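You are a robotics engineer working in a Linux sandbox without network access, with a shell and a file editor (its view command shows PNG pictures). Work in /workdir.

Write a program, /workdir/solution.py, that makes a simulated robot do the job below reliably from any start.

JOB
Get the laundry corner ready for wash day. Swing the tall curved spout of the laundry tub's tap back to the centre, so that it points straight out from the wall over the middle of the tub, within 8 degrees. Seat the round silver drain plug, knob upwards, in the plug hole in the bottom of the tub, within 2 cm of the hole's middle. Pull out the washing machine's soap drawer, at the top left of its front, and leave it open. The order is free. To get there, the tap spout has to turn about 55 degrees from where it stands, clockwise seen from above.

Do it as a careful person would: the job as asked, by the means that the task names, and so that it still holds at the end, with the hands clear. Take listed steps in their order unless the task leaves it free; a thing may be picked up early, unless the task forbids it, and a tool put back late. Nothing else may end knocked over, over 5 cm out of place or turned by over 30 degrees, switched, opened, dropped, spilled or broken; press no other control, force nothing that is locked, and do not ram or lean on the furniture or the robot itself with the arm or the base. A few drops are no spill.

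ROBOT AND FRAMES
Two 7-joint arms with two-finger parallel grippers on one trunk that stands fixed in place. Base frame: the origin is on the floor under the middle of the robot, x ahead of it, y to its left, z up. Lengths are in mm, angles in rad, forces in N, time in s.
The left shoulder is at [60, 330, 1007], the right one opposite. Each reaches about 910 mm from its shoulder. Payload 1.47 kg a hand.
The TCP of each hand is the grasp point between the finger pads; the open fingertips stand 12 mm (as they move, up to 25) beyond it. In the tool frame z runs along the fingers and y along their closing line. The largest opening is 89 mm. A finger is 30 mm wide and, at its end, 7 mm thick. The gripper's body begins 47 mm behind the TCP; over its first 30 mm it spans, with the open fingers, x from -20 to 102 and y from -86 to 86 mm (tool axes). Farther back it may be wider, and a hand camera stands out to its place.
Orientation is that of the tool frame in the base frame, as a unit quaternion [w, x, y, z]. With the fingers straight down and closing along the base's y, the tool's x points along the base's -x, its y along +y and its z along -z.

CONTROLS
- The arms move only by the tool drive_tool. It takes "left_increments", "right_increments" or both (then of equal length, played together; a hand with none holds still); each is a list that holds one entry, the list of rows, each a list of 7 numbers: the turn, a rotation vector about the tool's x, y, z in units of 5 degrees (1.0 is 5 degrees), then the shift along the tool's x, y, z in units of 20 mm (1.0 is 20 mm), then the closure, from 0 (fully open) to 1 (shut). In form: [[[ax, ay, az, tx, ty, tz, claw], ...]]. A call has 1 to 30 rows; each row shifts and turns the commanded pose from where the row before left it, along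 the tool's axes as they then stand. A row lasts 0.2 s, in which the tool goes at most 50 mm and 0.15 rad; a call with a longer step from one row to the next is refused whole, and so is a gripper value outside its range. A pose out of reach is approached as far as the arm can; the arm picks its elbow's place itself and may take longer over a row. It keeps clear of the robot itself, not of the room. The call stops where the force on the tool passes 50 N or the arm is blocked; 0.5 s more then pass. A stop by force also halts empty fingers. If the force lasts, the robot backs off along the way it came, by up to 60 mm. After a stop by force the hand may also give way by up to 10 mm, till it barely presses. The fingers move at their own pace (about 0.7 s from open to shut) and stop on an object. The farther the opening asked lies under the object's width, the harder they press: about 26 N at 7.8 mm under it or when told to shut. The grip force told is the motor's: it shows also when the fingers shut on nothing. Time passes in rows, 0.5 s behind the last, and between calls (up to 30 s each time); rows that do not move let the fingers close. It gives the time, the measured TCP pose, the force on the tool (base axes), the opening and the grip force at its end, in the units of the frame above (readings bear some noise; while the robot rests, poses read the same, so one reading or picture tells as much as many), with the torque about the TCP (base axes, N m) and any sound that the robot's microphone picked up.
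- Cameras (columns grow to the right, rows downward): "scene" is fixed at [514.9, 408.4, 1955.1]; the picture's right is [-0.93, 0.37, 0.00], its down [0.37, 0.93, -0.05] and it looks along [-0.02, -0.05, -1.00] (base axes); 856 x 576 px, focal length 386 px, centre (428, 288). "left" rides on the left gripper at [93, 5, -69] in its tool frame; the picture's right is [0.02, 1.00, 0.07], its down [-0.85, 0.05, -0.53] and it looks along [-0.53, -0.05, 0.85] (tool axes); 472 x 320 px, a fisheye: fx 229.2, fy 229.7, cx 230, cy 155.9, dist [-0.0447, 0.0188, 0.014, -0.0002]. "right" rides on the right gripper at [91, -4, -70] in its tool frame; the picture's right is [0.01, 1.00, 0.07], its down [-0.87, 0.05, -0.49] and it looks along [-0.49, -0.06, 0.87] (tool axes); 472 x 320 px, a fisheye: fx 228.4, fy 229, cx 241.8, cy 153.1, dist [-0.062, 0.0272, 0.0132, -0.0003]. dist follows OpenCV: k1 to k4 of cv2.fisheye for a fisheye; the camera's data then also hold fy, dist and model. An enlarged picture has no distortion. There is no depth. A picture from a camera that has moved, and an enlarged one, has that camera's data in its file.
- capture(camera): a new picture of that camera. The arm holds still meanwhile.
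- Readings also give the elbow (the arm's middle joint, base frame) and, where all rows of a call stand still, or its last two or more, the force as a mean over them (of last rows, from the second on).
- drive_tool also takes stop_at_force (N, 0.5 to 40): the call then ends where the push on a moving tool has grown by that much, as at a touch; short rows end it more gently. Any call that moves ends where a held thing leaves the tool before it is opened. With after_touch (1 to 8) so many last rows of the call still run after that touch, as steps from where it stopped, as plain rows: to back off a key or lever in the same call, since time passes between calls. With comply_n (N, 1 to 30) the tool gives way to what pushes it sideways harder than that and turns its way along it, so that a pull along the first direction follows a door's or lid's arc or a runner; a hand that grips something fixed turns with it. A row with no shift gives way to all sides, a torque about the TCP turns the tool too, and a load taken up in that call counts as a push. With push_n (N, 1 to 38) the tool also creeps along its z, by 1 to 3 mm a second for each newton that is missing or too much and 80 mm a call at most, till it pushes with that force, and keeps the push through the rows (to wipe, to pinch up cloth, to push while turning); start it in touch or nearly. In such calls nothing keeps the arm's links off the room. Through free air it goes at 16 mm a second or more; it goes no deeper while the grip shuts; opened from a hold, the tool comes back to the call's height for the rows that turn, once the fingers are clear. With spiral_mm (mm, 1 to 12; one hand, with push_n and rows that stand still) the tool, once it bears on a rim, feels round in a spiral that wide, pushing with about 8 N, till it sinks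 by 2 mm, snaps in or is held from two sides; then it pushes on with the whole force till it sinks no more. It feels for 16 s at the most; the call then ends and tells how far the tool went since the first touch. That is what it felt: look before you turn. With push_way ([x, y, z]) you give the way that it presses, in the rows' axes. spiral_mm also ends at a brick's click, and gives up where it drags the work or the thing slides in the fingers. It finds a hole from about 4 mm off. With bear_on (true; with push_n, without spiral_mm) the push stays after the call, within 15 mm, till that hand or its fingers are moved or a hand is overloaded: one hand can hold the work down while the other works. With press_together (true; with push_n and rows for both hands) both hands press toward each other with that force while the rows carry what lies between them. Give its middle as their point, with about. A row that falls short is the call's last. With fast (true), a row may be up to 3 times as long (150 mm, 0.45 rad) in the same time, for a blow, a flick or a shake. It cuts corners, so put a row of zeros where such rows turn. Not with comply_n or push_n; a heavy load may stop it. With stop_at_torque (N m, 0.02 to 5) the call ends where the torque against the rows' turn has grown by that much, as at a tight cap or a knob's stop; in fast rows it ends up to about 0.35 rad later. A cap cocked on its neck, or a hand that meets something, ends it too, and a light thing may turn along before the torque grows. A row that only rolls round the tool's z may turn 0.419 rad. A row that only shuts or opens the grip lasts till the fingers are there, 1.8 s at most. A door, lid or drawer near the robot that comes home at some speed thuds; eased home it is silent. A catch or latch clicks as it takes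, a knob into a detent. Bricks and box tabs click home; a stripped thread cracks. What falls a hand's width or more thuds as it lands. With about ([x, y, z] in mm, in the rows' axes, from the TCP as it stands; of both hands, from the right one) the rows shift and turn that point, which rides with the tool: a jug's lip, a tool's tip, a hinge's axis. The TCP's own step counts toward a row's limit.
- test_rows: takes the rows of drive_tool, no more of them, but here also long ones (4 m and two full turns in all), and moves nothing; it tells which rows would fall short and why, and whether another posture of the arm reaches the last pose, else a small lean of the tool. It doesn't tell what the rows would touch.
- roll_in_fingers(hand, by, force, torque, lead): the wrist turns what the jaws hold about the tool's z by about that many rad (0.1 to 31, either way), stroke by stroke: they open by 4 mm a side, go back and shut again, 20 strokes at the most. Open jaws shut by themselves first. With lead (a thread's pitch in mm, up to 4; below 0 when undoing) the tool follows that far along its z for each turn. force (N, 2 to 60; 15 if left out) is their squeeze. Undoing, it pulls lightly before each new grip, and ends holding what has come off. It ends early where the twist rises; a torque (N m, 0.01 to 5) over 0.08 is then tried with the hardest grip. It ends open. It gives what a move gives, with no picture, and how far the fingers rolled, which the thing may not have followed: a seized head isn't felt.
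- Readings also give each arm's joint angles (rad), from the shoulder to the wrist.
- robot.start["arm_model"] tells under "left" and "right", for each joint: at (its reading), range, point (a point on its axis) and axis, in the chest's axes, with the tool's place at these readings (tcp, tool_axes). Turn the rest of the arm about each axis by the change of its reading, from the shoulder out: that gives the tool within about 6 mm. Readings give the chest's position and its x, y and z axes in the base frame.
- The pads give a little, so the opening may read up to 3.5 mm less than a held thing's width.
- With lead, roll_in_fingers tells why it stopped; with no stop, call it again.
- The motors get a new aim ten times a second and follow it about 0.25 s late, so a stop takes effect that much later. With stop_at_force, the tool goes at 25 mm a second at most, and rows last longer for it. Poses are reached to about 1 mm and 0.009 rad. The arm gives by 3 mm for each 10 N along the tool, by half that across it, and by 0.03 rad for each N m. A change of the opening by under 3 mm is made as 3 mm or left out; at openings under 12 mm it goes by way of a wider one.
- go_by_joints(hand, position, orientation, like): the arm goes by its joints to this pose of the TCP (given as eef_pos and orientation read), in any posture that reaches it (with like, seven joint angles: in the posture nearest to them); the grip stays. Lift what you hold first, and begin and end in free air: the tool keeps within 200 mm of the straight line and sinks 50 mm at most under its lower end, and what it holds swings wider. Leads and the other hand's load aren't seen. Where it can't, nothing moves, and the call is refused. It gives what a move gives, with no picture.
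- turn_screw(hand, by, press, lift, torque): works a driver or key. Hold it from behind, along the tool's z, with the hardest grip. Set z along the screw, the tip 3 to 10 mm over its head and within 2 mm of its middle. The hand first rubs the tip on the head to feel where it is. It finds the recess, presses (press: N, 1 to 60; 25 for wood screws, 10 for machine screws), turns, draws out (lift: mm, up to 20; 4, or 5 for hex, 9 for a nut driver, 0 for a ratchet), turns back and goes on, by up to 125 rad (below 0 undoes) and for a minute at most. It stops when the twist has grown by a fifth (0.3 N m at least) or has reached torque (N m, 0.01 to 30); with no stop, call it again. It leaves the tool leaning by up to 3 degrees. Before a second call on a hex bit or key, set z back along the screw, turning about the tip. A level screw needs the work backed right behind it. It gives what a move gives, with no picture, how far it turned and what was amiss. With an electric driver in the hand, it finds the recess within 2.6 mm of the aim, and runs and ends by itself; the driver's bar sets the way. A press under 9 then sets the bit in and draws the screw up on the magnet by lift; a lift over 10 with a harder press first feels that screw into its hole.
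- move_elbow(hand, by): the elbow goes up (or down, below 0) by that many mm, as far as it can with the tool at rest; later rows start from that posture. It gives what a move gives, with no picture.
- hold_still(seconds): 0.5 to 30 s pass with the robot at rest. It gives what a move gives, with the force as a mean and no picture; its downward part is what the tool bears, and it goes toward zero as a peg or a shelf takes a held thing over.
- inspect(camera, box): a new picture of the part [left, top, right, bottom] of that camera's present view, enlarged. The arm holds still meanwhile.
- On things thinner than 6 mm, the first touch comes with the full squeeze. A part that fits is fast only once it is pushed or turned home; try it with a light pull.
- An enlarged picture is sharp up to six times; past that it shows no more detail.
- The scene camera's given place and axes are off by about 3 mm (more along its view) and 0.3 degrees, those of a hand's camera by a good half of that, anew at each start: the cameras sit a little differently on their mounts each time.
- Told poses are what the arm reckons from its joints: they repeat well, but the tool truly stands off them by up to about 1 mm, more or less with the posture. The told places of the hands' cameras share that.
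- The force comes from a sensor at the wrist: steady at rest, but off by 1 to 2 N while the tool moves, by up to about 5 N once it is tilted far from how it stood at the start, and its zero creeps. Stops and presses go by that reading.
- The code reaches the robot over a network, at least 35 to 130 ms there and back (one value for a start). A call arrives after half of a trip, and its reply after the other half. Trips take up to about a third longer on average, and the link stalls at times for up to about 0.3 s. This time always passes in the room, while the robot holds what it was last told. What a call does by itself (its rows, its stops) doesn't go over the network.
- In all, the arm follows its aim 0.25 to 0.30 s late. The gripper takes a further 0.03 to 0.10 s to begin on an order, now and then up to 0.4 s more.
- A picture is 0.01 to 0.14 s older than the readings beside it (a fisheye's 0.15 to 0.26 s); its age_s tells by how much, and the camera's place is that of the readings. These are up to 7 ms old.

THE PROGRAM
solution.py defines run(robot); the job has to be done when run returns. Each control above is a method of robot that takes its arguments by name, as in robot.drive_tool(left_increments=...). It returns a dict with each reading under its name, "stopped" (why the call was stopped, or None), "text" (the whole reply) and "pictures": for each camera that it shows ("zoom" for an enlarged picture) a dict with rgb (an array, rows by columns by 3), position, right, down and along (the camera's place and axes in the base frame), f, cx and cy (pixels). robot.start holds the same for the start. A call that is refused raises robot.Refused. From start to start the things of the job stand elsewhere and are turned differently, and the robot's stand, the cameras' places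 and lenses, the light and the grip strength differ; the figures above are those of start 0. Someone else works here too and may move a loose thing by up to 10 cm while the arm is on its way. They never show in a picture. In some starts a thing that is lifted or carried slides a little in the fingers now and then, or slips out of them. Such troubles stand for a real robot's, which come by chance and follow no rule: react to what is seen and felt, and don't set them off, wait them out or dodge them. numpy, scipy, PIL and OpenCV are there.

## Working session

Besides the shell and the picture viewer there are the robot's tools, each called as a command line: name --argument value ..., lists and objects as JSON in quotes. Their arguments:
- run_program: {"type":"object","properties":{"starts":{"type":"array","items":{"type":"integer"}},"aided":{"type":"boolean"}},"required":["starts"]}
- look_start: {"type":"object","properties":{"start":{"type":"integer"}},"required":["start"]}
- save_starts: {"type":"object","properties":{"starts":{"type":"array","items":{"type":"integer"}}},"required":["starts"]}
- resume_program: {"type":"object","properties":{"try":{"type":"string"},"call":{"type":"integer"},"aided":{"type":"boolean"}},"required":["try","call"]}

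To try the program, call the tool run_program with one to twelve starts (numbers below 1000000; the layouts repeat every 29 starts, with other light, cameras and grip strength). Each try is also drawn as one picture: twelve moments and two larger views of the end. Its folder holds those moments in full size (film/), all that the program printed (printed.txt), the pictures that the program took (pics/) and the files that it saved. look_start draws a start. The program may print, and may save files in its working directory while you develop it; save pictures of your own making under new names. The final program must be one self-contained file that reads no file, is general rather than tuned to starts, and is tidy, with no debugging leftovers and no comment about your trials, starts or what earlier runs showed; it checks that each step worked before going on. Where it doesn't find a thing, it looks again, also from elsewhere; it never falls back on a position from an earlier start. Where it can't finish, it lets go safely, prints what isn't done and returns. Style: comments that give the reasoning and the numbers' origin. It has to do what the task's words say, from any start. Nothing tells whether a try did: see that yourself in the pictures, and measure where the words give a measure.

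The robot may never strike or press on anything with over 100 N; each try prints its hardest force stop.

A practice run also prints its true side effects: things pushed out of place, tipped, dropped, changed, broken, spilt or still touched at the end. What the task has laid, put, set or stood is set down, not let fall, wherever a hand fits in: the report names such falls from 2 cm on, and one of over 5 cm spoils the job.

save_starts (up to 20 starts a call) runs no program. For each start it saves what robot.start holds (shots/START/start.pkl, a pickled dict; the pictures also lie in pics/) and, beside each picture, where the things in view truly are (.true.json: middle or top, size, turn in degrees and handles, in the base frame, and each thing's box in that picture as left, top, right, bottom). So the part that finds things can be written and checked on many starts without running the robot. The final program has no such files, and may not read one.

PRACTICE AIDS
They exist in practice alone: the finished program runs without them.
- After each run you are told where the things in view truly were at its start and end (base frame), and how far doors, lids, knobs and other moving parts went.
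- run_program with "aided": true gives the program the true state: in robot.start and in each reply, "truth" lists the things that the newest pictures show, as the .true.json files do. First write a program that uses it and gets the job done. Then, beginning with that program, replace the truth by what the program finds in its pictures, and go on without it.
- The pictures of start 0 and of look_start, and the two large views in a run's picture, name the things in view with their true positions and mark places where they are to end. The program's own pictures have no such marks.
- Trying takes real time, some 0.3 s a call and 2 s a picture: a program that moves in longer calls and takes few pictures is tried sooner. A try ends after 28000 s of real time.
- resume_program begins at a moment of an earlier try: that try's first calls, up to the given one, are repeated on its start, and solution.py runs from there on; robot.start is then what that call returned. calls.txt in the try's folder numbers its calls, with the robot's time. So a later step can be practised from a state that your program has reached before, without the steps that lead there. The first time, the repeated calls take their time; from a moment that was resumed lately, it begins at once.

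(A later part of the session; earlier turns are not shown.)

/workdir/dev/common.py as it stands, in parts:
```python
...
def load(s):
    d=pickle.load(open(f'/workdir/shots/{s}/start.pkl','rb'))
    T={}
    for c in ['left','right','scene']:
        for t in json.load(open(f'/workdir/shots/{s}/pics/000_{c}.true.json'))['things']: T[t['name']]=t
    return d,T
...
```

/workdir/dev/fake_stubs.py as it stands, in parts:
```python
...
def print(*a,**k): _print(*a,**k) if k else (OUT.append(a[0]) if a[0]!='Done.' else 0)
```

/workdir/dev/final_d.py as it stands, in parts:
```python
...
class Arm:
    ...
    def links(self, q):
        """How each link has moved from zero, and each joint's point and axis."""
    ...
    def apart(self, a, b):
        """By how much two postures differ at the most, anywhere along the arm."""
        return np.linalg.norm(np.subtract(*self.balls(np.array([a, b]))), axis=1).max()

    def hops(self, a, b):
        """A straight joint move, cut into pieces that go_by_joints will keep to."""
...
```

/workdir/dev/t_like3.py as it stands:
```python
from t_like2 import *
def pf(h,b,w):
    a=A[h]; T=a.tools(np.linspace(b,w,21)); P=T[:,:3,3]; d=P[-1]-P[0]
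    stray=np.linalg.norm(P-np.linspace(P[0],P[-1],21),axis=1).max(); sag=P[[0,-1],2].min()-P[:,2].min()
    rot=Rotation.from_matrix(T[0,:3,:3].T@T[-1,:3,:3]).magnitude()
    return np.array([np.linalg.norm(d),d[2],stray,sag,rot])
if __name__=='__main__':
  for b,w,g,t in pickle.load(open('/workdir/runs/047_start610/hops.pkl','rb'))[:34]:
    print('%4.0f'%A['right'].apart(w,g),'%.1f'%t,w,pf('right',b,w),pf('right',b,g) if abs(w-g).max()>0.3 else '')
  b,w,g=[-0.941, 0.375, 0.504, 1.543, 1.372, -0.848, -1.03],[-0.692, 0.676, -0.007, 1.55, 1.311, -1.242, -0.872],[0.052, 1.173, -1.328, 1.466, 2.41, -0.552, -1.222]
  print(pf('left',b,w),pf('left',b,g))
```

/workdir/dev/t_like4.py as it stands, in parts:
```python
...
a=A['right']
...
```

```bash
cd /workdir && cat src/a_head.py src/e_find.py src/f_steps.py
```

```text
"""Get the laundry corner ready: centre the tap's spout, seat the plug, pull out the soap drawer.

The tub and the washing machine are found by fitting their outlines to the pictures. That gives
the "corner frame": origin in the middle of the plug hole, x along the wall towards the machine,
y into the wall, z up. Spout, plug and drawer are each looked for just before they are handled,
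and looked at again afterwards. The arms don't avoid the room by themselves, so every move is
first tried on a model of the arm and the furniture. Lengths are in mm.
"""
import itertools

import cv2
import numpy as np
from scipy.ndimage import map_coordinates
from scipy.optimize import least_squares
from scipy.spatial.distance import cdist
from scipy.spatial.transform import Rotation

X, Y, Z = np.eye(3)
HANDS = ("left", "right")
WIDE = 89                           # the jaws' largest opening

# Shapes of the things in the corner frame, triangulated from pictures of them.
RIM_Z, RIM_WIDTH = 320, 9
TUB_HALF, TUB_FRONT, TUB_BACK = 278, -275, 208
WALL_Y, SIDE_WALL_X = 325, -425
DRAIN_RINGS = (20.4, 30.7)          # the two edges of the black gap in the plug hole
TOP_Z = 300                         # the machine's top
TOP_LEFT, TOP_RIGHT, TOP_FRONT, TOP_BACK = 407, 1003, -272, 277
PIVOT = np.array([0.0, 272, 0])     # the spout's upright axis
SPOUT_REACH, SPOUT_BEND_Z, SPOUT_MOUTH_Z, TUBE_R = 190, 565, 520, 11
PANEL_X, PANEL_Z = (416, 624), (172, 270)     # the drawer's front panel
PANEL_Y, PANEL_THICK = -274, 21               # its face, when shut
LEDGE_X, LEDGE_Z, LEDGE_DEPTH = (461, 579), (193, 217), 24    # its handle, a level ledge
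PLUG_R, PLUG_RIM_Z, DISC_TOP = 34, 4, 8       # the plug's disc; heights count from its foot
KNOB_Z, KNOB_WIDTH = 23, 19.5


# ---------------------------------------------------------------- geometry

def unit(v):
    return v / (np.linalg.norm(v, axis=-1, keepdims=True) + 1e-12)


def turn(axis, degrees):
    return Rotation.from_rotvec(np.radians(degrees) * axis).as_matrix()


def bearing(v):
    return np.degrees(np.arctan2(v[1], v[0]))


class Frame:
    """An upright frame, given in the robot's base frame."""

    def __init__(self, x, y, z, yaw):
        self.numbers = np.array([x, y, z, yaw], float)
        self.origin, self.axes = self.numbers[:3], turn(Z, yaw)
        self.matrix = np.r_[np.c_[self.axes, self.origin], [[0, 0, 0, 1]]]

    def to_base(self, points):
        return points @ self.axes.T + self.origin

    def from_base(self, points):
        return (points - self.origin) @ self.axes


# ---------------------------------------------------------------- finding the things

SCENE = ("scene", None)
# Where the plug can lie: the surface's corners and height, and hand-camera stations over it.
SURFACES = [((TOP_LEFT - 20, TOP_FRONT - 20), (TOP_RIGHT + 20, TOP_BACK + 20), TOP_Z,
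             [("right", (700, -250, 700)), ("left", (480, -150, 700))]),
            ((-TUB_HALF, TUB_FRONT), (TUB_HALF, TUB_BACK), 0,
             [("left", (0, -100, 480)), ("left", (100, -200, 560))])]


def block(low, high):
    return np.array(list(itertools.product(*zip(low, high))), float)


def survey(body):
    """Set the corner frame: roughly from afar, then on the plug hole as seen from close by."""
    # Until the walls are known the arms stay put, so "elsewhere" is the other cameras.
    fresh = (body.robot.capture(camera=c)["pictures"][c] for c in ("scene", *HANDS))
    for picture in itertools.chain([body.first_view["scene"].picture], fresh):
        frame, support = find_corner(picture)
        DBG("corner", frame.numbers, support)
        if support > 0.4:       # the arms may hide half of the outline
            break
    else:
        raise Trouble("the tub and the washing machine are not to be seen")
    body.frame = body.scene_frame = frame
    # Resting arms keep out of the scene camera's view of the plug hole.
    sight = np.linspace(0 * Z, frame.from_base(body.first_view["scene"].eye), 25)
    body.loose = np.c_[sight, np.full(len(sight), 2 * PLUG_R)]
    for hand in ("right", "left"):
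        body.choose_rest(hand)
    body.loose = np.zeros((0, 4))
    find_spout(body)
    stations = [("left", eye) for eye in ((0, -30, 300), (0, -100, 380), (60, -160, 480))]
    for view in body.views(block((-65, -65, 0), (65, 65, 0)), stations):
        (_, place), = view.search([DRAIN], (-70, -70), (70, 70), 0, 1.5, 1)
        place = view.fit(lambda n: moved(DRAIN, n), place)
        DBG("drain", body.frame.to_base(place), view.support(moved(DRAIN, place)))
        if view.support(moved(DRAIN, place)) > 0.6 and np.linalg.norm(place) < 35:
            body.frame = Frame(*frame.to_base(place), frame.numbers[3])
            return
    raise Trouble("the plug hole is not to be seen")


def find_spout(body):
    for hand in HANDS:
        body.park(hand)
    angles = np.arange(-75, 75, 0.5)
    sweep = np.vstack([spout_axis(angle) + up * Z for angle in angles[::20] for up in (-20, 30)])
    for view in body.views(sweep, [SCENE, ("left", (0, -220, 720)), ("left", (150, -250, 650))]):
        angle = best_of(view, lambda a: spout_outline(a, view.eye), angles, 0.45, play=5)
        if angle is not None:
            body.spout = angle
            return angle
    raise Trouble("the spout is not to be seen")


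def find_drawer(body):
    x, y, z = np.mean(LEDGE_X), PANEL_Y - max(body.drawer, 20), LEDGE_Z[1]
    stations = [(hand, (x, y - out, z + up)) for hand in ("right", "left")
                for out, up in ((130, 200), (90, 260), (60, 340))]
    for view in body.views(block((x - 120, y - 70, z - 30), (x + 120, PANEL_Y, z + 70)), stations):
        # This far from its origin the frame may be 10 mm off along the wall and 4 mm in height.
        # The long edges fit their neighbours too, and by themselves give a support of about 0.4.
        opening = best_of(view, drawer_outline, np.arange(-12, 215), 0.42,
                          play=4, steps=[2.5 * X, Z])
        if opening is not None:
            body.drawer = opening
            return opening
    raise Trouble("the drawer is not to be seen")


def note_loose_things(body, view):
    """The coloured things on the machine's top, as balls piled up to a cup's height (85 mm)."""
    image, places = view.plan((TOP_LEFT + 15, TOP_FRONT + 15), (TOP_RIGHT - 15, TOP_BACK - 15),
                              TOP_Z + 40, 15)
    colour = coloured(image)
    things = places[colour & (cv2.blur(1.0 * colour, (3, 3)) > 0.3)]    # lone specks are glints
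    body.loose = np.vstack([np.c_[things + up * Z, np.full(len(things), 18)] for up in (-5, 28)])


def find_plug(body):
    """Look on the machine and in the tub: with the scene camera, then with the hands'."""
    for hand in HANDS:
        body.park(hand)
    for by_hand in (False, True):
        for low, high, floor, stations in SURFACES:
            area = block((*low, floor), (*high, floor))
            for view in body.views(area, stations if by_hand else [SCENE]):
                if floor == TOP_Z:
                    note_loose_things(body, view)
                plug = plug_in(view, low, high, floor)
                if plug is not None:
                    return plug
    raise Trouble("no upright plug is to be seen on the machine or in the tub")


def plug_close_up(body, hand, near):
    """Where the plug under the hand is now; None if it isn't within 25 mm of where it should be."""
    reach = PLUG_R + 25
    view = body.look(hand, moved(ring(reach), near)[:, :3])
    return plug_in(view, near[:2] - reach, near[:2] + reach, near[2])


# ---------------------------------------------------------------- holding

def take_hold(body, hand, thickness, name):
    """Squeeze, and check by the width that it is this thing, give or take a slanting grip."""
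    if not 0.5 * thickness < body.grip(hand, 0) < 1.6 * thickness:
        raise Trouble(f"the fingers missed the {name}")


def haul(body, hand, poses):
    """Move what is held along its guide at 50 mm a second, and make up for the arm's give."""
    body.move(hand, poses, 10)
    last = poses[-1] @ np.linalg.inv(poses[-2])
    stride = (poses[-1] - poses[-2])[:3, 3]
    lag = (poses[-1] - body.tool(hand))[:3, 3] @ unit(stride)
    if lag > 3:
        onward = finely([poses[-1], last @ poses[-1]], 1, 1)
        body.move(hand, [onward[min(int(lag), len(onward)) - 1]], 10)


def let_go(body, hand, retreat):
    """Open by half, which is enough to come free and touches nothing beside; then back off."""
    body.grip(hand, WIDE / 2 + 5)
    body.move(hand, retreat, 20)
    body.grip(hand, WIDE)


# ---------------------------------------------------------------- the plug

HOVER = 79      # from this far back the camera sees the whole plug between the open fingers
TIP_GAP = 3     # the fingertips come forward by 2 mm as they close, and a pose may be 1 mm off
EASY = -25      # the merit of a low carry with fair room and a tilt of 45 degrees


def knob_grasp(plug, heading, tilt):
    """The hand on the plug's knob, its fingers tilted from upright towards the heading."""
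    out, sin, cos = turn(Z, heading) @ X, np.sin(np.radians(tilt)), np.cos(np.radians(tilt))
    z, x = sin * out - cos * Z, cos * out + sin * Z
    # The knob is short, so the fingers' lowest corner goes right down to the disc, as nearly
    # under the knob as leaves the knob's middle 9 mm inside the pads' edges.
    corner = plug + DISC_TOP * Z - FINGER_HALF * (cos - sin) * abs(cos - sin) * out
    return pose(corner + FINGER_HALF * x - FINGERTIP * z, z, x)


def carry_poses(plug, goal, heading, tilt, swing, lift):
    """Hover, grasp, lifted, across, over the goal and set down; the plug stays level throughout."""
    grasp = knob_grasp(plug, heading, tilt)
    lifted, over = plug + lift * Z, goal + 30 * Z
    # Into the tub the way leads down as soon as the hand is well inside the rim.
    share = 1 - 100 / plug[0] if plug[2] - goal[2] > 100 and plug[0] > TUB_HALF else 0.85
    across = lifted + share * (goal - plug) * [1, 1, 0]
    stations = ((lifted, 0), (across, share * swing), (over, swing), (goal, swing))
    return [backed(grasp, HOVER), grasp] + [shifted(turned(grasp, plug, by), place - plug)
                                            for place, by in stations]


def carry_way(*arguments):
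    poses = carry_poses(*arguments)
    poses.append(backed(poses[-1], HOVER))
    legs = zip(poses, poses[1:], (2, 2, 14, 7, 1, 2))
    return poses[:1] + [step for a, b, count in legs for step in between(a, b, count)]


def crowding(body, way):
    """How deep the fingers and the plug in them reach into the loose things, summed over a way."""
    balls, way = np.vstack([HAND_BALLS[-FINGER_BALLS:], (0, 0, FINGERTIP, PLUG_R)]), np.array(way)
    centres = np.einsum("nab,jb->nja", way[:, :3, :3], balls[:, :3]) + way[:, None, :3, 3]
    return (balls[:, 3] - ball_distance(centres, body.loose)).max(axis=1, initial=0).sum()


def plan_carry(body, hand, plug, goal):
    """How this hand can best carry the plug there, tilting no more than it must to reach.

    Gives a merit (-inf if it can't), the styles of carrying and their options.
    """
    facing, facing_goal = (bearing(place - body.shoulder(hand)) for place in (plug, goal))
    headings = facing + np.arange(-120, 121, 20)
    best = -np.inf, [], []
    for tilt in (0, 7, 14, 22, 32, 45, 60, 70, 80):
        grasps = [knob_grasp(plug, heading, tilt) for heading in headings]
        reachable = {i for i, _, _ in body.options(hand, [[backed(g, HOVER), g] for g in grasps])}
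        styles = [(headings[i], tilt, facing_goal - facing + extra, lift)
                  for i in reachable for extra in (0, -40, 40, -80, 80) for lift in (45, 115)]
        if not styles:
            continue
        ways = [carry_way(plug, goal, *style) for style in styles]
        # The high way, over the other things, is dearer: a plug that slips should not fall far.
        costs = [tilt + abs(swing) / 15 + lift / 3 + 2 * crowding(body, way)
                 for (_, _, swing, lift), way in zip(styles, ways)]
        options = body.options(hand, ways, costs, 4)
        if options and options[0][2] > best[0]:
            best = options[0][2], styles, options
        elif best[0] > EASY:
            break
    return best


def choose_carry(body, plug):
    """Who carries the plug where: to the hole, or else to where the left hand can take it over."""
    edge = PLUG_R + 25
    spots = np.array([(x, y, TOP_Z) for x in range(TOP_LEFT + edge, TOP_RIGHT - edge, 40)
                      for y in range(TOP_FRONT + edge, TOP_BACK - edge, 40)], float)
    far = np.linalg.norm(spots - body.shoulder("left"), axis=1)
    usable = far < np.linalg.norm(plug - body.shoulder("left")) - 15
    usable &= (ball_distance(spots, body.loose) > 2 * PLUG_R) & (plug[0] > TUB_HALF)
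    relays = itertools.product(spots[usable][np.argsort(far[usable])][:3], HANDS[::-1])
    plans = []
    for goal, hand in [(0 * Z, "left"), *relays]:
        plans.append((*plan_carry(body, hand, plug, goal), hand, goal))
        if plans[-1][0] > EASY:
            break
    merit, *plan = max(plans, key=lambda entry: entry[0])
    if merit == -np.inf:
        raise Trouble("the plug lies out of reach")
    return plan


def pick_up(body, hand, plug, style):
    """From the hover: take the knob and tell where the plug stood, or None if it has moved off."""
    hover = body.tool(hand)
    for opening in (62, 45):    # wide for the second look; then so that the tips are over the disc
        seen = plug_close_up(body, hand, plug)
        if seen is None or np.linalg.norm(seen - plug) > 20:
            let_go(body, hand, [hover])
            return None
        plug, grasp = seen, knob_grasp(seen, *style[:2])
        body.closure[hand] = 1 - opening / WIDE
        body.move(hand, [shifted(grasp, 26 * Z)], 20)       # the tips are still above the knob
    # The camera is least sure of distance, so the height is taken from a touch on the disc.
    if body.touch(hand, shifted(grasp, -18 * Z)):
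        DBG("felt", (body.tool(hand) - grasp)[:3, 3])
        plug = plug + ((body.tool(hand) - grasp)[2, 3] + TIP_GAP) * Z
        body.move(hand, [knob_grasp(plug, *style[:2])])
    take_hold(body, hand, KNOB_WIDTH, "plug's knob")
    return plug


def set_down(body, hand, down):
    """Lower the plug by feel, so that it stands before the fingers open."""
    body.move(hand, [shifted(down, 25 * Z)])
    body.touch(hand, shifted(down, -22 * Z))
    DBG("set", (body.tool(hand) - down)[:3, 3])
    let_go(body, hand, [backed(down, HOVER)])


def carry(body, hand, plug, goal, style):
    _, grasp, lifted, across, over, down = carry_poses(plug, goal, *style)
    held = body.width(hand)
    stopped = body.follow(hand, [lifted], 15)
    if body.width(hand) < held - 2:     # the pads are on the knob's rounded top
        stopped = "the knob is sliding out"
    stopped = stopped or body.follow(hand, [across, over], 45)
    if body.width(hand) < KNOB_WIDTH / 3:
        raise Trouble("the plug slipped out of the fingers")
    if stopped:
        # Still holding it: put it on the surface below, or else back where it came from.
        here = body.tool(hand)
        if here[0, 3] < TUB_HALF - 100:
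            set_down(body, hand, shifted(here, (down - here)[2, 3] * Z))
        else:
            body.move(hand, [lifted])
            set_down(body, hand, grasp)
        raise Trouble(f"the hand with the plug was stopped ({stopped})")
    set_down(body, hand, down)


def seat_plug(body):
    plug = find_plug(body)
    for _ in range(6):
        # Within 10 mm, half of what is allowed, the disc lies wholly inside the drain's ring.
        if np.linalg.norm(plug[:2]) < 10:
            return
        styles, options, hand, goal = choose_carry(body, plug)
        style = styles[body.begin(hand, options)]
        DBG("carry", hand, goal, np.round(style), options[0][2])
        plug = pick_up(body, hand, plug, style)
        if plug is not None:
            carry(body, hand, plug, goal, style)
            plug = plug_close_up(body, hand, goal)
        if plug is None:
            plug = find_plug(body)
    raise Trouble("the plug doesn't come to lie in its hole")


# ---------------------------------------------------------------- the spout

def spout_way(start, end, skew, pitch, camera):
    """Approach, grasp, swing and retreat; the hand holds the upright piece over the mouth."""
    out = turn(Z, start) @ -Y
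    tube = PIVOT + SPOUT_REACH * out + (SPOUT_BEND_Z - FINGER_HALF - 2) * Z
    z = np.cos(np.radians(pitch)) * turn(Z, skew) @ -out - np.sin(np.radians(pitch)) * Z
    grasp = pose(tube - 8 * z, z, camera * Z)
    arc = [turned(grasp, PIVOT, angle - start) for angle in np.linspace(start, end, 9)]
    return [backed(grasp, 60), backed(grasp, 30), *arc, backed(arc[-1], 30), backed(arc[-1], 60)]


def plan_swing(body):
    """Go to the spout, for the whole swing or else for as much of it as one grip allows."""
    styles = list(itertools.product(range(-80, 41, 10), (-15, 0, 15, 30), (1, -1)))
    costs = [abs(skew) / 10 + abs(pitch) / 2 - 3 * camera for skew, pitch, camera in styles]
    for hand in HANDS:
        for end in body.spout * np.array([0, 0.35, 0.6, 0.8]):
            ways = [spout_way(body.spout, end, *style) for style in styles]
            angle, body.spout = body.spout, 180     # it moves with the hand, so it isn't in its way
            options = body.options(hand, ways, costs)
            body.spout = angle
            if options:
                DBG("spout style", hand, end, styles[options[0][0]], options[0][2])
                return hand, ways[body.begin(hand, options)], end
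    raise Trouble("no hand can get at the spout")


def centre_spout(body):
    for _ in range(6):
        # This leaves over half of the 8 degrees for the camera's error.
        if abs(find_spout(body)) < 3.5:
            return
        hand, way, end = plan_swing(body)
        body.touch(hand, way[2])
        take_hold(body, hand, 2 * TUBE_R, "spout")
        haul(body, hand, way[3:-2])
        body.spout = end
        let_go(body, hand, way[-2:])
    raise Trouble("the spout doesn't stay in the centre")


# ---------------------------------------------------------------- the drawer

RUNNERS = 200       # how far the drawer can slide
FINGER_GAP = 62     # from this opening on a finger fits between the panel and the machine's top


def ledge_way(start, end, skew, pitch, camera):
    """Approach, grasp, pull and retreat; the hand pinches the ledge from above and below."""
    level = turn(Z, skew) @ Y
    z = turn(Z, skew) @ turn(X, -pitch) @ Y
    # The fingers' nearest corner keeps 3 mm off the panel; a slanting hand takes the near end.
    gap = 3 + FINGER_HALF * abs(level[0]) - 20 * z[2] * level[1]
    tip = np.array([np.mean(LEDGE_X) - 35 * level[0], PANEL_Y - start - gap, np.mean(LEDGE_Z)])
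    grasp = pose(tip - FINGERTIP * z + 12 * z[2] * Z, z, camera * np.cross(Z, z))
    pulled = shifted(grasp, (start - end) * Y)
    return [backed(grasp, 50), grasp, *between(grasp, pulled, 6), backed(pulled, 40)]


def panel_way(start, end, tilt, lean, camera):
    """The same for a hand that takes the panel's top edge from above, once that stands out."""
    z = turn(X, lean) @ turn(Y, tilt) @ -Z
    # 40 mm left of the middle lies the tray's widest compartment, which takes the inner finger.
    tip = np.array([np.mean(PANEL_X) - 40, PANEL_Y - start + PANEL_THICK / 2, PANEL_Z[1] - 16])
    grasp = pose(tip - FINGERTIP * z, z, camera * X)
    pulled = shifted(grasp, (start - end) * Y)
    return [shifted(grasp, 60 * Z), grasp, *between(grasp, pulled, 6), shifted(pulled, 60 * Z)]


def fully_open(body):
    """How far to pull: all the way, unless the panel would come within 3 mm of the trunk."""
    edge = line((PANEL_X[0], PANEL_Y, PANEL_Z[0]), (PANEL_X[1], PANEL_Y, PANEL_Z[0]))[:, :3]
    for opening in range(RUNNERS):
        if box_distance(body.frame.to_base(edge - opening * Y), TRUNK_BOXES).min() < 3:
            return opening
    return RUNNERS


def plan_pull(body, goal):
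    """Go to the drawer. Where the trunk leaves no room for the whole pull by the handle, the
    handle is pulled until the panel can be taken from above."""
    # After a whole pull, a hand that slants by more than 45 degrees would be wedged in.
    plans = [(ledge_way, np.ptp(LEDGE_Z), range(-45, 46, 15), [0], goal)]
    if body.drawer > FINGER_GAP:
        plans.insert(0, (panel_way, PANEL_THICK, (0, -20, 20), [0], goal))
    else:
        plans += [(ledge_way, np.ptp(LEDGE_Z), range(-75, 76, 15), pitches, FINGER_GAP + more)
                  for pitches in ([0], [12, 24]) for more in (25, 10)]
    for way_of, thickness, skews, pitches, end in plans:
        styles = list(itertools.product(skews, pitches, (1, -1)))
        ways = [way_of(body.drawer, end, *style) for style in styles]
        costs = [abs(skew) / 3 + pitch for skew, pitch, _ in styles]
        for hand in ("right", "left"):
            options = body.options(hand, ways, costs, 40)
            if options:
                DBG("drawer style", hand, way_of.__name__[:5], end, styles[options[0][0]], options[0][2])
                return hand, ways[body.begin(hand, options)], thickness, end
    raise Trouble("no hand can get at the drawer")


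def open_drawer(body):
    goal = fully_open(body)
    for _ in range(5):
        if find_drawer(body) > goal - 20:   # half a metre from its origin the frame may be 10 off
            return
        hand, way, thickness, end = plan_pull(body, goal)
        body.grip(hand, thickness + 28)
        body.touch(hand, way[1])
        take_hold(body, hand, thickness, "drawer")
        # The grip has drawn the hand to the handle's true place; pulling from there doesn't bind.
        way = [shifted(step, (body.tool(hand) - way[1])[:3, 3]) for step in way]
        body.drawer = end
        haul(body, hand, way[2:-2])
        # The last piece goes by feel, and the drawer is eased off whatever stops it.
        if body.touch(hand, shifted(way[-2], -10 * Y) if end == goal else way[-2]):
            body.move(hand, [shifted(body.tool(hand), 6 * Y)])
        let_go(body, hand, [shifted(way[-1], (body.tool(hand) - way[-2])[1, 3] * Y)])
    raise Trouble("the drawer doesn't stay out")


# ---------------------------------------------------------------- the job

def come_free(body):
    """Open any hand that is at work, where it stands, and draw it back."""
    for hand in HANDS:
        if body.closure[hand] > 0:
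            here = body.tool(hand)
            body.follow(hand, [here])       # takes the strain out of the arm
            body.grip(hand, WIDE / 2)
            body.follow(hand, [backed(here, 50)], 10, stop_at_force=15)
            body.grip(hand, WIDE)


def attempt(body, step, tries):
    """Do a step, beginning it anew after trouble; gives the last trouble, or None once done."""
    for _ in range(tries):
        try:
            return step(body)
        except (Trouble, body.robot.Refused) as trouble:
            reason = str(trouble)
            print(f"Setback: {reason}.")
            come_free(body)
    return reason


def clear_hands(body):
    for hand in HANDS:
        body.park(hand)


def run(robot):
    body = Body(robot)
    jobs = {seat_plug: "seating the plug", centre_spout: "centring the spout",
            open_drawer: "opening the drawer", clear_hands: "clearing the hands"}
    undone = dict.fromkeys(jobs, attempt(body, survey, 2))
    if not any(undone.values()):
        # The plug goes in while the spout is still out of the arm's way. Each step begins with
        # a look and does nothing if all is well, so the repeats at the end are the final check.
        for step in (seat_plug, centre_spout, open_drawer, seat_plug, centre_spout, clear_hands):
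            undone[step] = attempt(body, step, 5)
    report = [f"Not done: {jobs[step]} ({reason})." for step, reason in undone.items() if reason]
    print("\n".join(report) or "Done.")
```

```bash
cd /workdir && cat dev/build.sh dev/ed.py dev/t_like4.py dev/exp7.py dev/exp6.py; ls runs | tail -40
```

```text
#!/bin/bash
cd /workdir; cat src/[a-f]_*.py > solution.py
if [ "$1" != final ]; then cat dev/hook.py $1 >> solution.py; else sed -i '/^ *DBG(.*)$/d' solution.py; fi
python3 -m py_compile solution.py
def sub(p,a,b):
    p='/workdir/src/'+p; s=open(p).read(); assert s.count(a)==1,(p,a,s.count(a)); open(p,'w').write(s.replace(a,b))
def span(p,a,b,new):
    p='/workdir/src/'+p; s=open(p).read(); i=s.index(a); j=s.index(b,i) if b else len(s); open(p,'w').write(s[:i]+new+s[j:])
A,B,C,D,E,F='a_head.py b_see.py c_arm.py d_body.py e_find.py f_steps.py'.split()
from t_like3 import *
a=A['right']
def jac(a,q):
    links,points,axes=a.links(q); tools=links[:,7]@a.tool
    return np.dstack([np.cross(axes,tools[:,None,:3,3]-points)/250,axes])
def smin(a,b,w): return np.linalg.svd(jac(a,np.linspace(b,w,9)),compute_uv=False)[:,-1]
H=[]
for f in sorted(glob.glob('/workdir/runs/049*/hops.pkl')): H+=pickle.load(open(f,'rb'))
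if __name__=='__main__':
  dev=np.array([a.apart(w,g) for b,w,g,t in H]); size=np.array([abs(w-b).max() for b,w,g,t in H]); T=np.array([t for *_,t in H])
  print(len(H),np.percentile(dev,[50,90,99,99.5]),np.percentile(size,[5,25,50,75,95]),np.percentile(T,[5,50,95,99,100]))
  for i in np.argsort(-dev)[:16]:
    b,w,g,t=H[i]; print('%.0f %.1fs'%(dev[i],t),'size %.2f'%size[i],pf('right',b,w),'smin',smin(a,b,w)[::4],'\n    ',b,w,g)
  print('slow but near')
  for i in np.argsort(-(T-size)*(dev<40))[:5]:
    b,w,g,t=H[i]; print('%.0f %.1fs'%(dev[i],t),'size %.2f'%size[i],pf('right',b,w))
  print(smin(a,np.array([-0.41,1.11,0.44,1.84,-1.19,-0.62,1.44]),np.array([-0.36,1.47,0.53,1.75,-1.18,-1.1,1.32])))

def run(robot):
    import pickle
    body = Body(robot); h = 'right'; a = body.arms[h]
    body.frame = find_corner(robot.start['pictures']['scene'])[0]; body.drawer = 40; body.spout = 55
    for hand in ('right', 'left'): body.choose_rest(hand)
    rng = np.random.default_rng(int(abs(body.frame.numbers[2]) * 1000))
    lo, hi = np.array([-2.0, -0.8, -2.0, 0.8, -2.6, -1.5, -2.8]), np.array([-0.4, 1.6, 2.0, 2.7, 2.6, 2.2, 2.8])
    log = []
    while len(log) < 700:
        b = body.joints(h)
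        for k in range(3000):
            w = b + (rng.uniform(lo, hi) - b) * rng.uniform(0.1, 0.9) * rng.random(7) ** 0.7
            w = a.hops(b, w)[0] if a.elbow_up(w[None])[0] > 0.4 else None
            if w is None: continue
            line_ = np.linspace(b, w, 10)
            far = box_distance(body.frame.from_base(a.balls(line_)), ROOM_BOXES).min(axis=1)
            room = body.spare_room(h, line_)
            if far.min() >= min(330, far[0]) and room.min() >= min(25, room[0]) and a.elbow_up(w[None])[0] > min(0.4, a.elbow_up(b[None])[0]): break
        t = body.readings['time']
        try: body._hop(h, w)
        except Trouble as e: print(e)
        log.append((b, w, body.joints(h), body.readings['time'] - t))
    pickle.dump(log, open('hops.pkl', 'wb'))
    print(sum(a.apart(w, g) > 60 for b, w, g, t in log), 'wild of', len(log))

def run(robot):
    import pickle
    np.set_printoptions(precision=2, suppress=True, linewidth=200)
    body = Body(robot); h = 'right'; a = body.arms[h]; body.frame = Frame(549.6, 599, 558.5, -50.14); body.drawer = 31
    q0 = body.joints(h); q1 = np.array([1.529, 1.871, -1.082, 2.122, -2.644, 1.684, -0.229])
    q = a.reach(q0[None], a.tools(q1[None]), 40)[0][0]
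    log = []
    def hop(w):
        b = body.joints(h); t = body.readings['time']
        try: ok = bool(body._hop(h, w))
        except Trouble as e: ok = False; print(e)
        log.append((b, w, body.joints(h), body.readings['time'] - t))
        return ok
    def creep(w):
        for _ in range(60):
            d = w - body.joints(h)
            if abs(d).max() < 0.04: return
            hop(body.joints(h) + d * min(1, 0.3 / abs(d).max()))
        print('no way back')
    # null space direction at the goal
    J = lambda p: a.tools(p[None])
    n = a.reach((q + 0.1 * np.eye(7)[2])[None], J(q), 30)[0][0] - q; n /= abs(n).max()
    off = np.eye(7)[0] * -1.3
    def test(tag, b, w):
        creep(b + off); ok = hop(w + off)
        print(tag, ok, b, w, '' if ok else body.joints(h) - off)
    creep(q0 + off)
    for s in (0.5, 0.7, 0.8, 0.9, 1.2): test('to %.1f' % s, q0, q0 + s * (q - q0))
    for s in (0.9, 0.5, 0.3, 0.2, 0.1, -0.3): test('from %.1f' % s, q0 + s * (q - q0), q)
    test('reverse', q, q0)
    for j in range(1, 7):
        for sg in (-0.5, 0.5): test('j%d %.1f' % (j, sg), q + sg * np.eye(7)[j], q)
    pickle.dump(log, open('hops.pkl', 'wb'))
035_start518
035_start519
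035_start520
035_start521
035_start522
035_start523
036_start524
036_start525
036_start526
036_start527
036_start528
037_start526
038_start526
039_start526
040_start526
041_start302
041_start305
041_start307
041_start526
042_start600
042_start601
042_start602
042_start603
042_start604
042_start605
042_start606
042_start607
042_start608
042_start609
042_start610
042_start611
043_start610
044_start610
046_start610
047_start610
048_start610
049_start1
049_start30
049_start523
049_start610
```

```bash
cd /workdir/dev && cat t_like3.py; OMP_NUM_THREADS=1 python3 t_like4.py; cat ../runs/048_start610/printed.txt | head -60
```

```text
from t_like2 import *
def pf(h,b,w):
    a=A[h]; T=a.tools(np.linspace(b,w,21)); P=T[:,:3,3]; d=P[-1]-P[0]
    stray=np.linalg.norm(P-np.linspace(P[0],P[-1],21),axis=1).max(); sag=P[[0,-1],2].min()-P[:,2].min()
    rot=Rotation.from_matrix(T[0,:3,:3].T@T[-1,:3,:3]).magnitude()
    return np.array([np.linalg.norm(d),d[2],stray,sag,rot])
if __name__=='__main__':
  for b,w,g,t in pickle.load(open('/workdir/runs/047_start610/hops.pkl','rb'))[:34]:
    print('%4.0f'%A['right'].apart(w,g),'%.1f'%t,w,pf('right',b,w),pf('right',b,g) if abs(w-g).max()>0.3 else '')
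  b,w,g=[-0.941, 0.375, 0.504, 1.543, 1.372, -0.848, -1.03],[-0.692, 0.676, -0.007, 1.55, 1.311, -1.242, -0.872],[0.052, 1.173, -1.328, 1.466, 2.41, -0.552, -1.222]
  print(pf('left',b,w),pf('left',b,g))
2800 [ 2.65  6.78 20.05 28.03] [0.14 0.28 0.46 0.69 1.19] [1.  1.6 2.7 3.1 5.8]
331 0.0s size 1.58 [144.38 -46.95  56.46   0.     1.22] smin [0.3  0.33 0.28] 
     [-1.45 -0.07 -0.56  1.42 -2.05  0.64  0.49] [-1.37  0.69 -0.85  1.09 -2.32  1.42  2.07] [-1.45 -0.07 -0.56  1.42 -2.05  0.64  0.49]
225 5.8s size 0.77 [80.02  6.37 40.45  0.    1.54] smin [0.02 0.17 0.25] 
     [-1.34  0.02 -0.7   1.78  0.68 -0.24  0.97] [-1.32  0.23 -1.12  1.99 -0.09 -0.98  0.47] [-0.78 -0.67 -1.17  1.91 -3.05  0.61  2.5 ]
193 4.6s size 0.84 [111.38  64.54  21.39   0.     0.65] smin [0.1  0.1  0.24] 
     [-1.39  0.2  -1.02  1.78  1.14  0.03  0.5 ] [-1.41  0.45 -0.8   1.76  0.89 -0.81  1.13] [-0.82  0.15 -1.46  1.81 -2.28  0.64 -2.23]
187 4.0s size 0.61 [38.99 26.48  8.78  0.    0.49] smin [0.08 0.19 0.3 ] 
     [-0.94  0.13 -0.99  1.96  0.26 -0.26 -0.27] [-0.92  0.38 -1.    2.02  0.45 -0.87 -0.07] [-1.02 -0.07 -0.81  1.95 -2.63  0.68  2.56]
137 3.9s size 2.00 [244.84 -50.91  81.22   0.     1.87] smin [0.03 0.2  0.15] 
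     [-1.2   0.03 -0.93  1.94 -1.09 -0.33  0.78] [-1.52  0.91 -0.89  1.19  0.9  -0.08  1.25] [-1.66  0.78 -0.87  1.21 -0.8  -0.1   2.82]
134 3.4s size 1.40 [300.7  170.6   71.54   0.     1.61] smin [0.27 0.26 0.11] 
     [-1.5   0.24 -0.86  1.54  0.4   1.03 -1.47] [-1.63  0.43 -0.92  1.62  0.94 -0.37 -1.05] [-2.85  0.44  0.79  1.41  1.09 -0.77 -1.84]
110 2.4s size 0.91 [219.43 -59.98  45.25  15.91   1.7 ] smin [0.18 0.29 0.34] 
     [-1.32  0.21 -1.26  1.57 -0.1   0.55 -0.7 ] [-1.61  0.94 -1.4   1.55 -1.01  0.92 -0.54] [-1.88  0.57 -0.81  1.52 -1.49  1.28 -0.43]
73 2.0s size 0.56 [159.93  19.35  16.27   0.     0.54] smin [0.16 0.16 0.18] 
     [-0.73 -0.13  0.91  1.24 -0.69  1.33 -0.14] [-0.78 -0.18  1.07  1.45 -0.95  0.76  0.32] [ 0.23 -0.07  0.23  1.43 -1.18  0.9   0.4 ]
59 2.9s size 0.81 [78.22 44.96 32.62  0.    1.46] smin [0.23 0.17 0.13] 
     [-1.19 -0.08 -0.82  1.58 -0.11  0.69 -0.62] [-0.97 -0.2  -1.18  1.79 -0.84 -0.01 -1.44] [-0.7  -0.4  -1.31  1.71 -1.33  0.16 -1.13]
55 2.4s size 0.71 [180.18 172.05  12.91   0.     0.4 ] smin [0.23 0.29 0.29] 
     [-1.46  1.04 -0.94  1.65 -0.63 -0.21  0.74] [-1.44  0.85 -0.85  1.6   0.08 -0.22  0.22] [-1.43  0.87 -0.98  1.57 -0.47 -0.23  0.8 ]
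43 2.9s size 1.06 [ 182.94 -114.85   11.9     0.      0.47] smin [0.05 0.04 0.02] 
     [-1.52  0.07 -0.63  1.8   0.1  -0.27  0.64] [-1.31  0.06 -0.49  1.9   0.87 -0.21 -0.42] [-0.98  0.05 -0.89  1.97  0.44 -0.21  0.01]
33 1.2s size 0.38 [ 266.79 -180.41   14.88    0.      0.46] smin [0.12 0.14 0.16] 
     [-0.89 -0.46 -0.18  1.47  0.92 -0.19 -0.63] [-0.88 -0.41 -0.56  1.79  0.57 -0.22 -0.33] [-0.81 -0.41 -0.55  1.74  0.89 -0.24 -0.67]
31 1.4s size 0.40 [197.38  90.54   9.09   0.     0.36] smin [0.16 0.21 0.26] 
     [-1.32  0.54 -0.56  2.14  0.67 -0.2   0.84] [-1.29  0.6  -0.95  2.11  0.39 -0.21  1.17] [-1.33  0.59 -0.86  2.06  0.73 -0.22  0.83]
30 2.4s size 0.62 [229.05 208.96  13.49   0.     0.85] smin [0.08 0.03 0.02] 
     [-1.19  0.15 -1.03  1.76 -0.34 -0.24 -0.3 ] [-1.27 -0.05 -0.8   1.53  0.28 -0.21 -0.3 ] [-1.3  -0.05 -0.83  1.54 -0.01 -0.21  0.01]
28 1.3s size 0.39 [224.31 -23.77  10.62   0.     0.36] smin [0.08 0.06 0.05] 
     [-1.48  0.25 -0.74  1.6   0.77 -0.26 -0.23] [-1.47  0.22 -0.36  1.58  0.96 -0.26 -0.48] [-1.37  0.22 -0.51  1.64  0.68 -0.26 -0.18]
25 1.3s size 0.45 [78.31 11.29  4.1   0.    0.33] smin [0.08 0.06 0.07] 
     [-1.31 -0.12 -0.91  2.02  0.56 -0.01 -0.59] [-1.03 -0.14 -0.97  2.06  0.75 -0.26 -1.04] [-1.19 -0.12 -0.87  2.1   0.5  -0.25 -0.78]
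slow but near
1 3.5s size 1.22 [297.07 202.06  53.83   0.     1.39]
5 3.0s size 0.80 [ 28.89 -16.95   3.48   0.     0.66]
8 3.2s size 1.08 [386.01 -68.74  32.08   0.     0.73]
8 2.6s size 0.55 [142.28  25.6   23.1    0.     0.55]
3 2.9s size 0.87 [582.33 501.81  76.21   0.     1.28]
[0.16 0.18 0.2  0.22 0.23 0.25 0.27 0.28 0.3 ]
to 0.5 True [-0.41  1.11  0.44  1.84 -1.19 -0.62  1.44] [-0.39  1.29  0.49  1.8  -1.19 -0.86  1.38] 
to 0.7 False [-0.41  1.11  0.44  1.84 -1.19 -0.62  1.44] [-0.37  1.36  0.5   1.78 -1.18 -0.95  1.36] [-1.    1.94  1.19  2.12 -0.32 -0.24 -0.21]
to 0.8 False [-0.41  1.11  0.44  1.84 -1.19 -0.62  1.44] [-0.37  1.4   0.51  1.77 -1.18 -1.    1.35] [-1.04  2.04  1.22  2.13 -0.24 -0.22 -0.35]
to 0.9 False [-0.41  1.11  0.44  1.84 -1.19 -0.62  1.44] [-0.36  1.44  0.52  1.76 -1.18 -1.05  1.33] [ 1.5   1.83 -1.1   2.13 -2.74  1.7  -0.26]
to 1.2 False [-0.41  1.11  0.44  1.84 -1.19 -0.62  1.44] [-0.35  1.55  0.55  1.73 -1.18 -1.19  1.3 ] [-0.58  1.18  0.73  2.04  2.    1.04 -1.77]
from 0.9 True [-0.36  1.44  0.52  1.76 -1.18 -1.05  1.33] [-0.36  1.47  0.53  1.75 -1.18 -1.1   1.32] 
from 0.5 True [-0.39  1.29  0.49  1.8  -1.19 -0.86  1.38] [-0.36  1.47  0.53  1.75 -1.18 -1.1   1.32] 
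from 0.3 False [-0.4   1.22  0.47  1.82 -1.19 -0.77  1.41] [-0.36  1.47  0.53  1.75 -1.18 -1.1   1.32] [ 1.46  1.74 -1.05  2.14 -2.76  1.74 -0.34]
from 0.2 False [-0.4   1.18  0.46  1.83 -1.19 -0.72  1.42] [-0.36  1.47  0.53  1.75 -1.18 -1.1   1.32] [ 1.45  1.74 -1.05  2.14 -2.77  1.75 -0.34]
from 0.1 False [-0.41  1.14  0.45  1.84 -1.19 -0.67  1.43] [-0.36  1.47  0.53  1.75 -1.18 -1.1   1.32] [ 1.46  1.73 -1.04  2.14 -2.76  1.75 -0.35]
from -0.3 False [-0.43  1.    0.42  1.87 -1.2  -0.48  1.48] [-0.36  1.47  0.53  1.75 -1.18 -1.1   1.32] [ 1.46  1.73 -1.05  2.14 -2.77  1.74 -0.34]
reverse True [-0.36  1.47  0.53  1.75 -1.18 -1.1   1.32] [-0.41  1.11  0.44  1.84 -1.19 -0.62  1.44] 
j1 -0.5 True [-0.36  0.97  0.53  1.75 -1.18 -1.1   1.32] [-0.36  1.47  0.53  1.75 -1.18 -1.1   1.32] 
j1 0.5 True [-0.36  1.97  0.53  1.75 -1.18 -1.1   1.32] [-0.36  1.47  0.53  1.75 -1.18 -1.1   1.32] 
j2 -0.5 True [-0.36  1.47  0.03  1.75 -1.18 -1.1   1.32] [-0.36  1.47  0.53  1.75 -1.18 -1.1   1.32] 
j2 0.5 True [-0.36  1.47  1.03  1.75 -1.18 -1.1   1.32] [-0.36  1.47  0.53  1.75 -1.18 -1.1   1.32] 
j3 -0.5 True [-0.36  1.47  0.53  1.25 -1.18 -1.1   1.32] [-0.36  1.47  0.53  1.75 -1.18 -1.1   1.32] 
j3 0.5 True [-0.36  1.47  0.53  2.25 -1.18 -1.1   1.32] [-0.36  1.47  0.53  1.75 -1.18 -1.1   1.32] 
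no way back
j4 -0.5 True [-0.36  1.47  0.53  1.75 -1.68 -1.1   1.32] [-0.36  1.47  0.53  1.75 -1.18 -1.1   1.32] 
j4 0.5 True [-0.36  1.47  0.53  1.75 -0.68 -1.1   1.32] [-0.36  1.47  0.53  1.75 -1.18 -1.1   1.32] 
no way back
j5 -0.5 True [-0.36  1.47  0.53  1.75 -1.18 -1.6   1.32] [-0.36  1.47  0.53  1.75 -1.18 -1.1   1.32] 
j5 0.5 True [-0.36  1.47  0.53  1.75 -1.18 -0.6   1.32] [-0.36  1.47  0.53  1.75 -1.18 -1.1   1.32] 
j6 -0.5 True [-0.36  1.47  0.53  1.75 -1.18 -1.1   0.82] [-0.36  1.47  0.53  1.75 -1.18 -1.1   1.32] 
j6 0.5 True [-0.36  1.47  0.53  1.75 -1.18 -1.1   1.82] [-0.36  1.47  0.53  1.75 -1.18 -1.1   1.32] 
```

```bash
cd /workdir/dev && cat > t_like5.py <<'EOF'
from t_like4 import *
H2=list(H)
for f in sorted(glob.glob('/workdir/runs/04[78]*/hops.pkl')): H2+=pickle.load(open(f,'rb'))
dev=np.array([a.apart(w,g) for b,w,g,t in H2])
def feats(b,w):
    q=np.linspace(b,w,15); links,points,axes=a.links(q); T=links[:,7]@a.tool; P=T[:,:3,3]
    dz=min(0,P[-1,2]-P[0,2])
    out=[]
    for j in (3,4,5,6):
        z=points[:,j,2]; out.append(z.min()-z[0]-dz)
    fl=(P-170*T[:,:3,2])[:,2]; out.append(fl.min()-fl[0]-dz)
    low=np.minimum(points[:,3:,2].min(axis=1),P[:,2]); out.append(low.min()-low[0]-dz)
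    low=points[:,3:,2].min(axis=1); out.append(low.min()-low[0]-dz)
    out.append(low.min()-min(low[0],P[0,2],P[-1,2]))
    return out
if __name__=='__main__':
  Fe=np.array([feats(b,w) for b,w,g,t in H2])
  print('elbow j4 j5 j6 flange low(all) low(arm) low-vs-ends')
  for i in np.argsort(-dev)[:45]: print('%4.0f'%dev[i],Fe[i].round(0))
  ok=dev<15
  for p in (0,0.1,0.5,1,2,5): print('ok pct',p,np.percentile(Fe[ok],p,axis=0).round(0))
EOF
OMP_NUM_THREADS=1 python3 t_like5.py
```

```text
elbow j4 j5 j6 flange low(all) low(arm) low-vs-ends
 495 [-159. -109. -109.  -59.  -69.  -57. -109.  -57.]
 488 [-140. -113. -113.  -61.  -71.  -60. -113.  -60.]
 474 [-122. -115. -115.  -62.  -72.  -63. -115.  -63.]
 470 [ -93. -101. -101.  -52.  -61.  -50. -101.  -50.]
 462 [-72. -73. -73. -40. -46. -65. -73. -65.]
 462 [-136. -151. -151.  -80.  -92.  -63. -151.  -63.]
 461 [ -95. -103. -103.  -54.  -63.  -61. -103.  -61.]
 461 [-107. -115. -115.  -61.  -71.  -63. -115.  -63.]
 461 [-86. -89. -89. -48. -56. -63. -89. -63.]
 331 [ -44. -131. -131.  -77.  -88.  -44.  -44.  -91.]
 230 [-84. -92. -92. -48. -55. -41. -92. -41.]
 225 [ -12. -111. -111.  -62.  -71. -111. -111. -111.]
 216 [-72. -80. -80. -41. -48. -30. -80. -30.]
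 195 [ -93. -116. -116.  -61.  -71.  -64. -116.  -64.]
 194 [ -85. -118. -118.  -62.  -72.  -66. -118.  -66.]
 193 [-127. -134. -134.  -73.  -84.  -82. -134.  -82.]
 193 [-34. -97. -97. -18. -29. -58. -97. -58.]
 193 [ -79. -116. -116.  -60.  -70.  -64. -116.  -64.]
 187 [-26. -83. -83. -40. -49. -83. -83. -83.]
 137 [-87. -52. -52. -10. -12. -35. -52. -35.]
 134 [-23. -88. -88.   0.   0.   0. -31. 104.]
 110 [ -56. -105. -105. -114. -130.  -33.  -56.  -33.]
  73 [ -2. -65. -65. -36. -43.  -2.  -2.  -2.]
  60 [-1. -1. -1.  0.  0. -1. -1. -1.]
  59 [ -4. -69. -69. -25. -34.  -4.  -4.  -4.]
  56 [ 0. -3. -3. -3. -3. -3. -3. -3.]
  56 [ 0. -3. -3. -3. -3. -3. -3. -3.]
  56 [ 0. -3. -3. -3. -3. -3. -3. -3.]
  56 [ 0. -3. -3. -3. -3. -3. -3. -3.]
  56 [ 0. -3. -3. -3. -3. -3. -3. -3.]
  56 [ 0. -3. -3. -3. -3. -3. -3. -3.]
  56 [ 0. -3. -3. -3. -3. -3. -3. -3.]
  56 [ 0. -3. -3. -3. -3. -3. -3. -3.]
  56 [ 0. -3. -3. -3. -3. -3. -3. -3.]
  56 [ 0. -3. -3. -3. -3. -3. -3. -3.]
  56 [ 0. -3. -3. -3. -3. -3. -3. -3.]
  56 [ 0. -3. -3. -3. -3. -3. -3. -3.]
  56 [ 0. -3. -3. -3. -3. -3. -3. -3.]
  56 [ 0. -3. -3. -3. -3. -3. -3. -3.]
  56 [ 0. -3. -3. -3. -3. -3. -3. -3.]
  56 [ 0. -3. -3. -3. -3. -3. -3. -3.]
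  56 [ 0. -3. -3. -3. -3. -3. -3. -3.]
  56 [ 0. -3. -3. -3. -3. -3. -3. -3.]
  56 [ 0. -3. -3. -3. -3. -3. -3. -3.]
  56 [ 0. -3. -3. -3. -3. -3. -3. -3.]
ok pct 0 [-104. -146. -146. -139. -158.  -54. -139. -134.]
ok pct 0.1 [ -78. -118. -118.  -77.  -90.  -28. -106.  -89.]
ok pct 0.5 [-52. -75. -75. -53. -61. -19. -53. -43.]
ok pct 1 [-34. -57. -57. -38. -43. -13. -38. -27.]
ok pct 2 [-23. -43. -43. -30. -34.  -9. -30. -15.]
ok pct 5 [-10. -20. -20. -15. -18.  -3. -15.  -5.]
```

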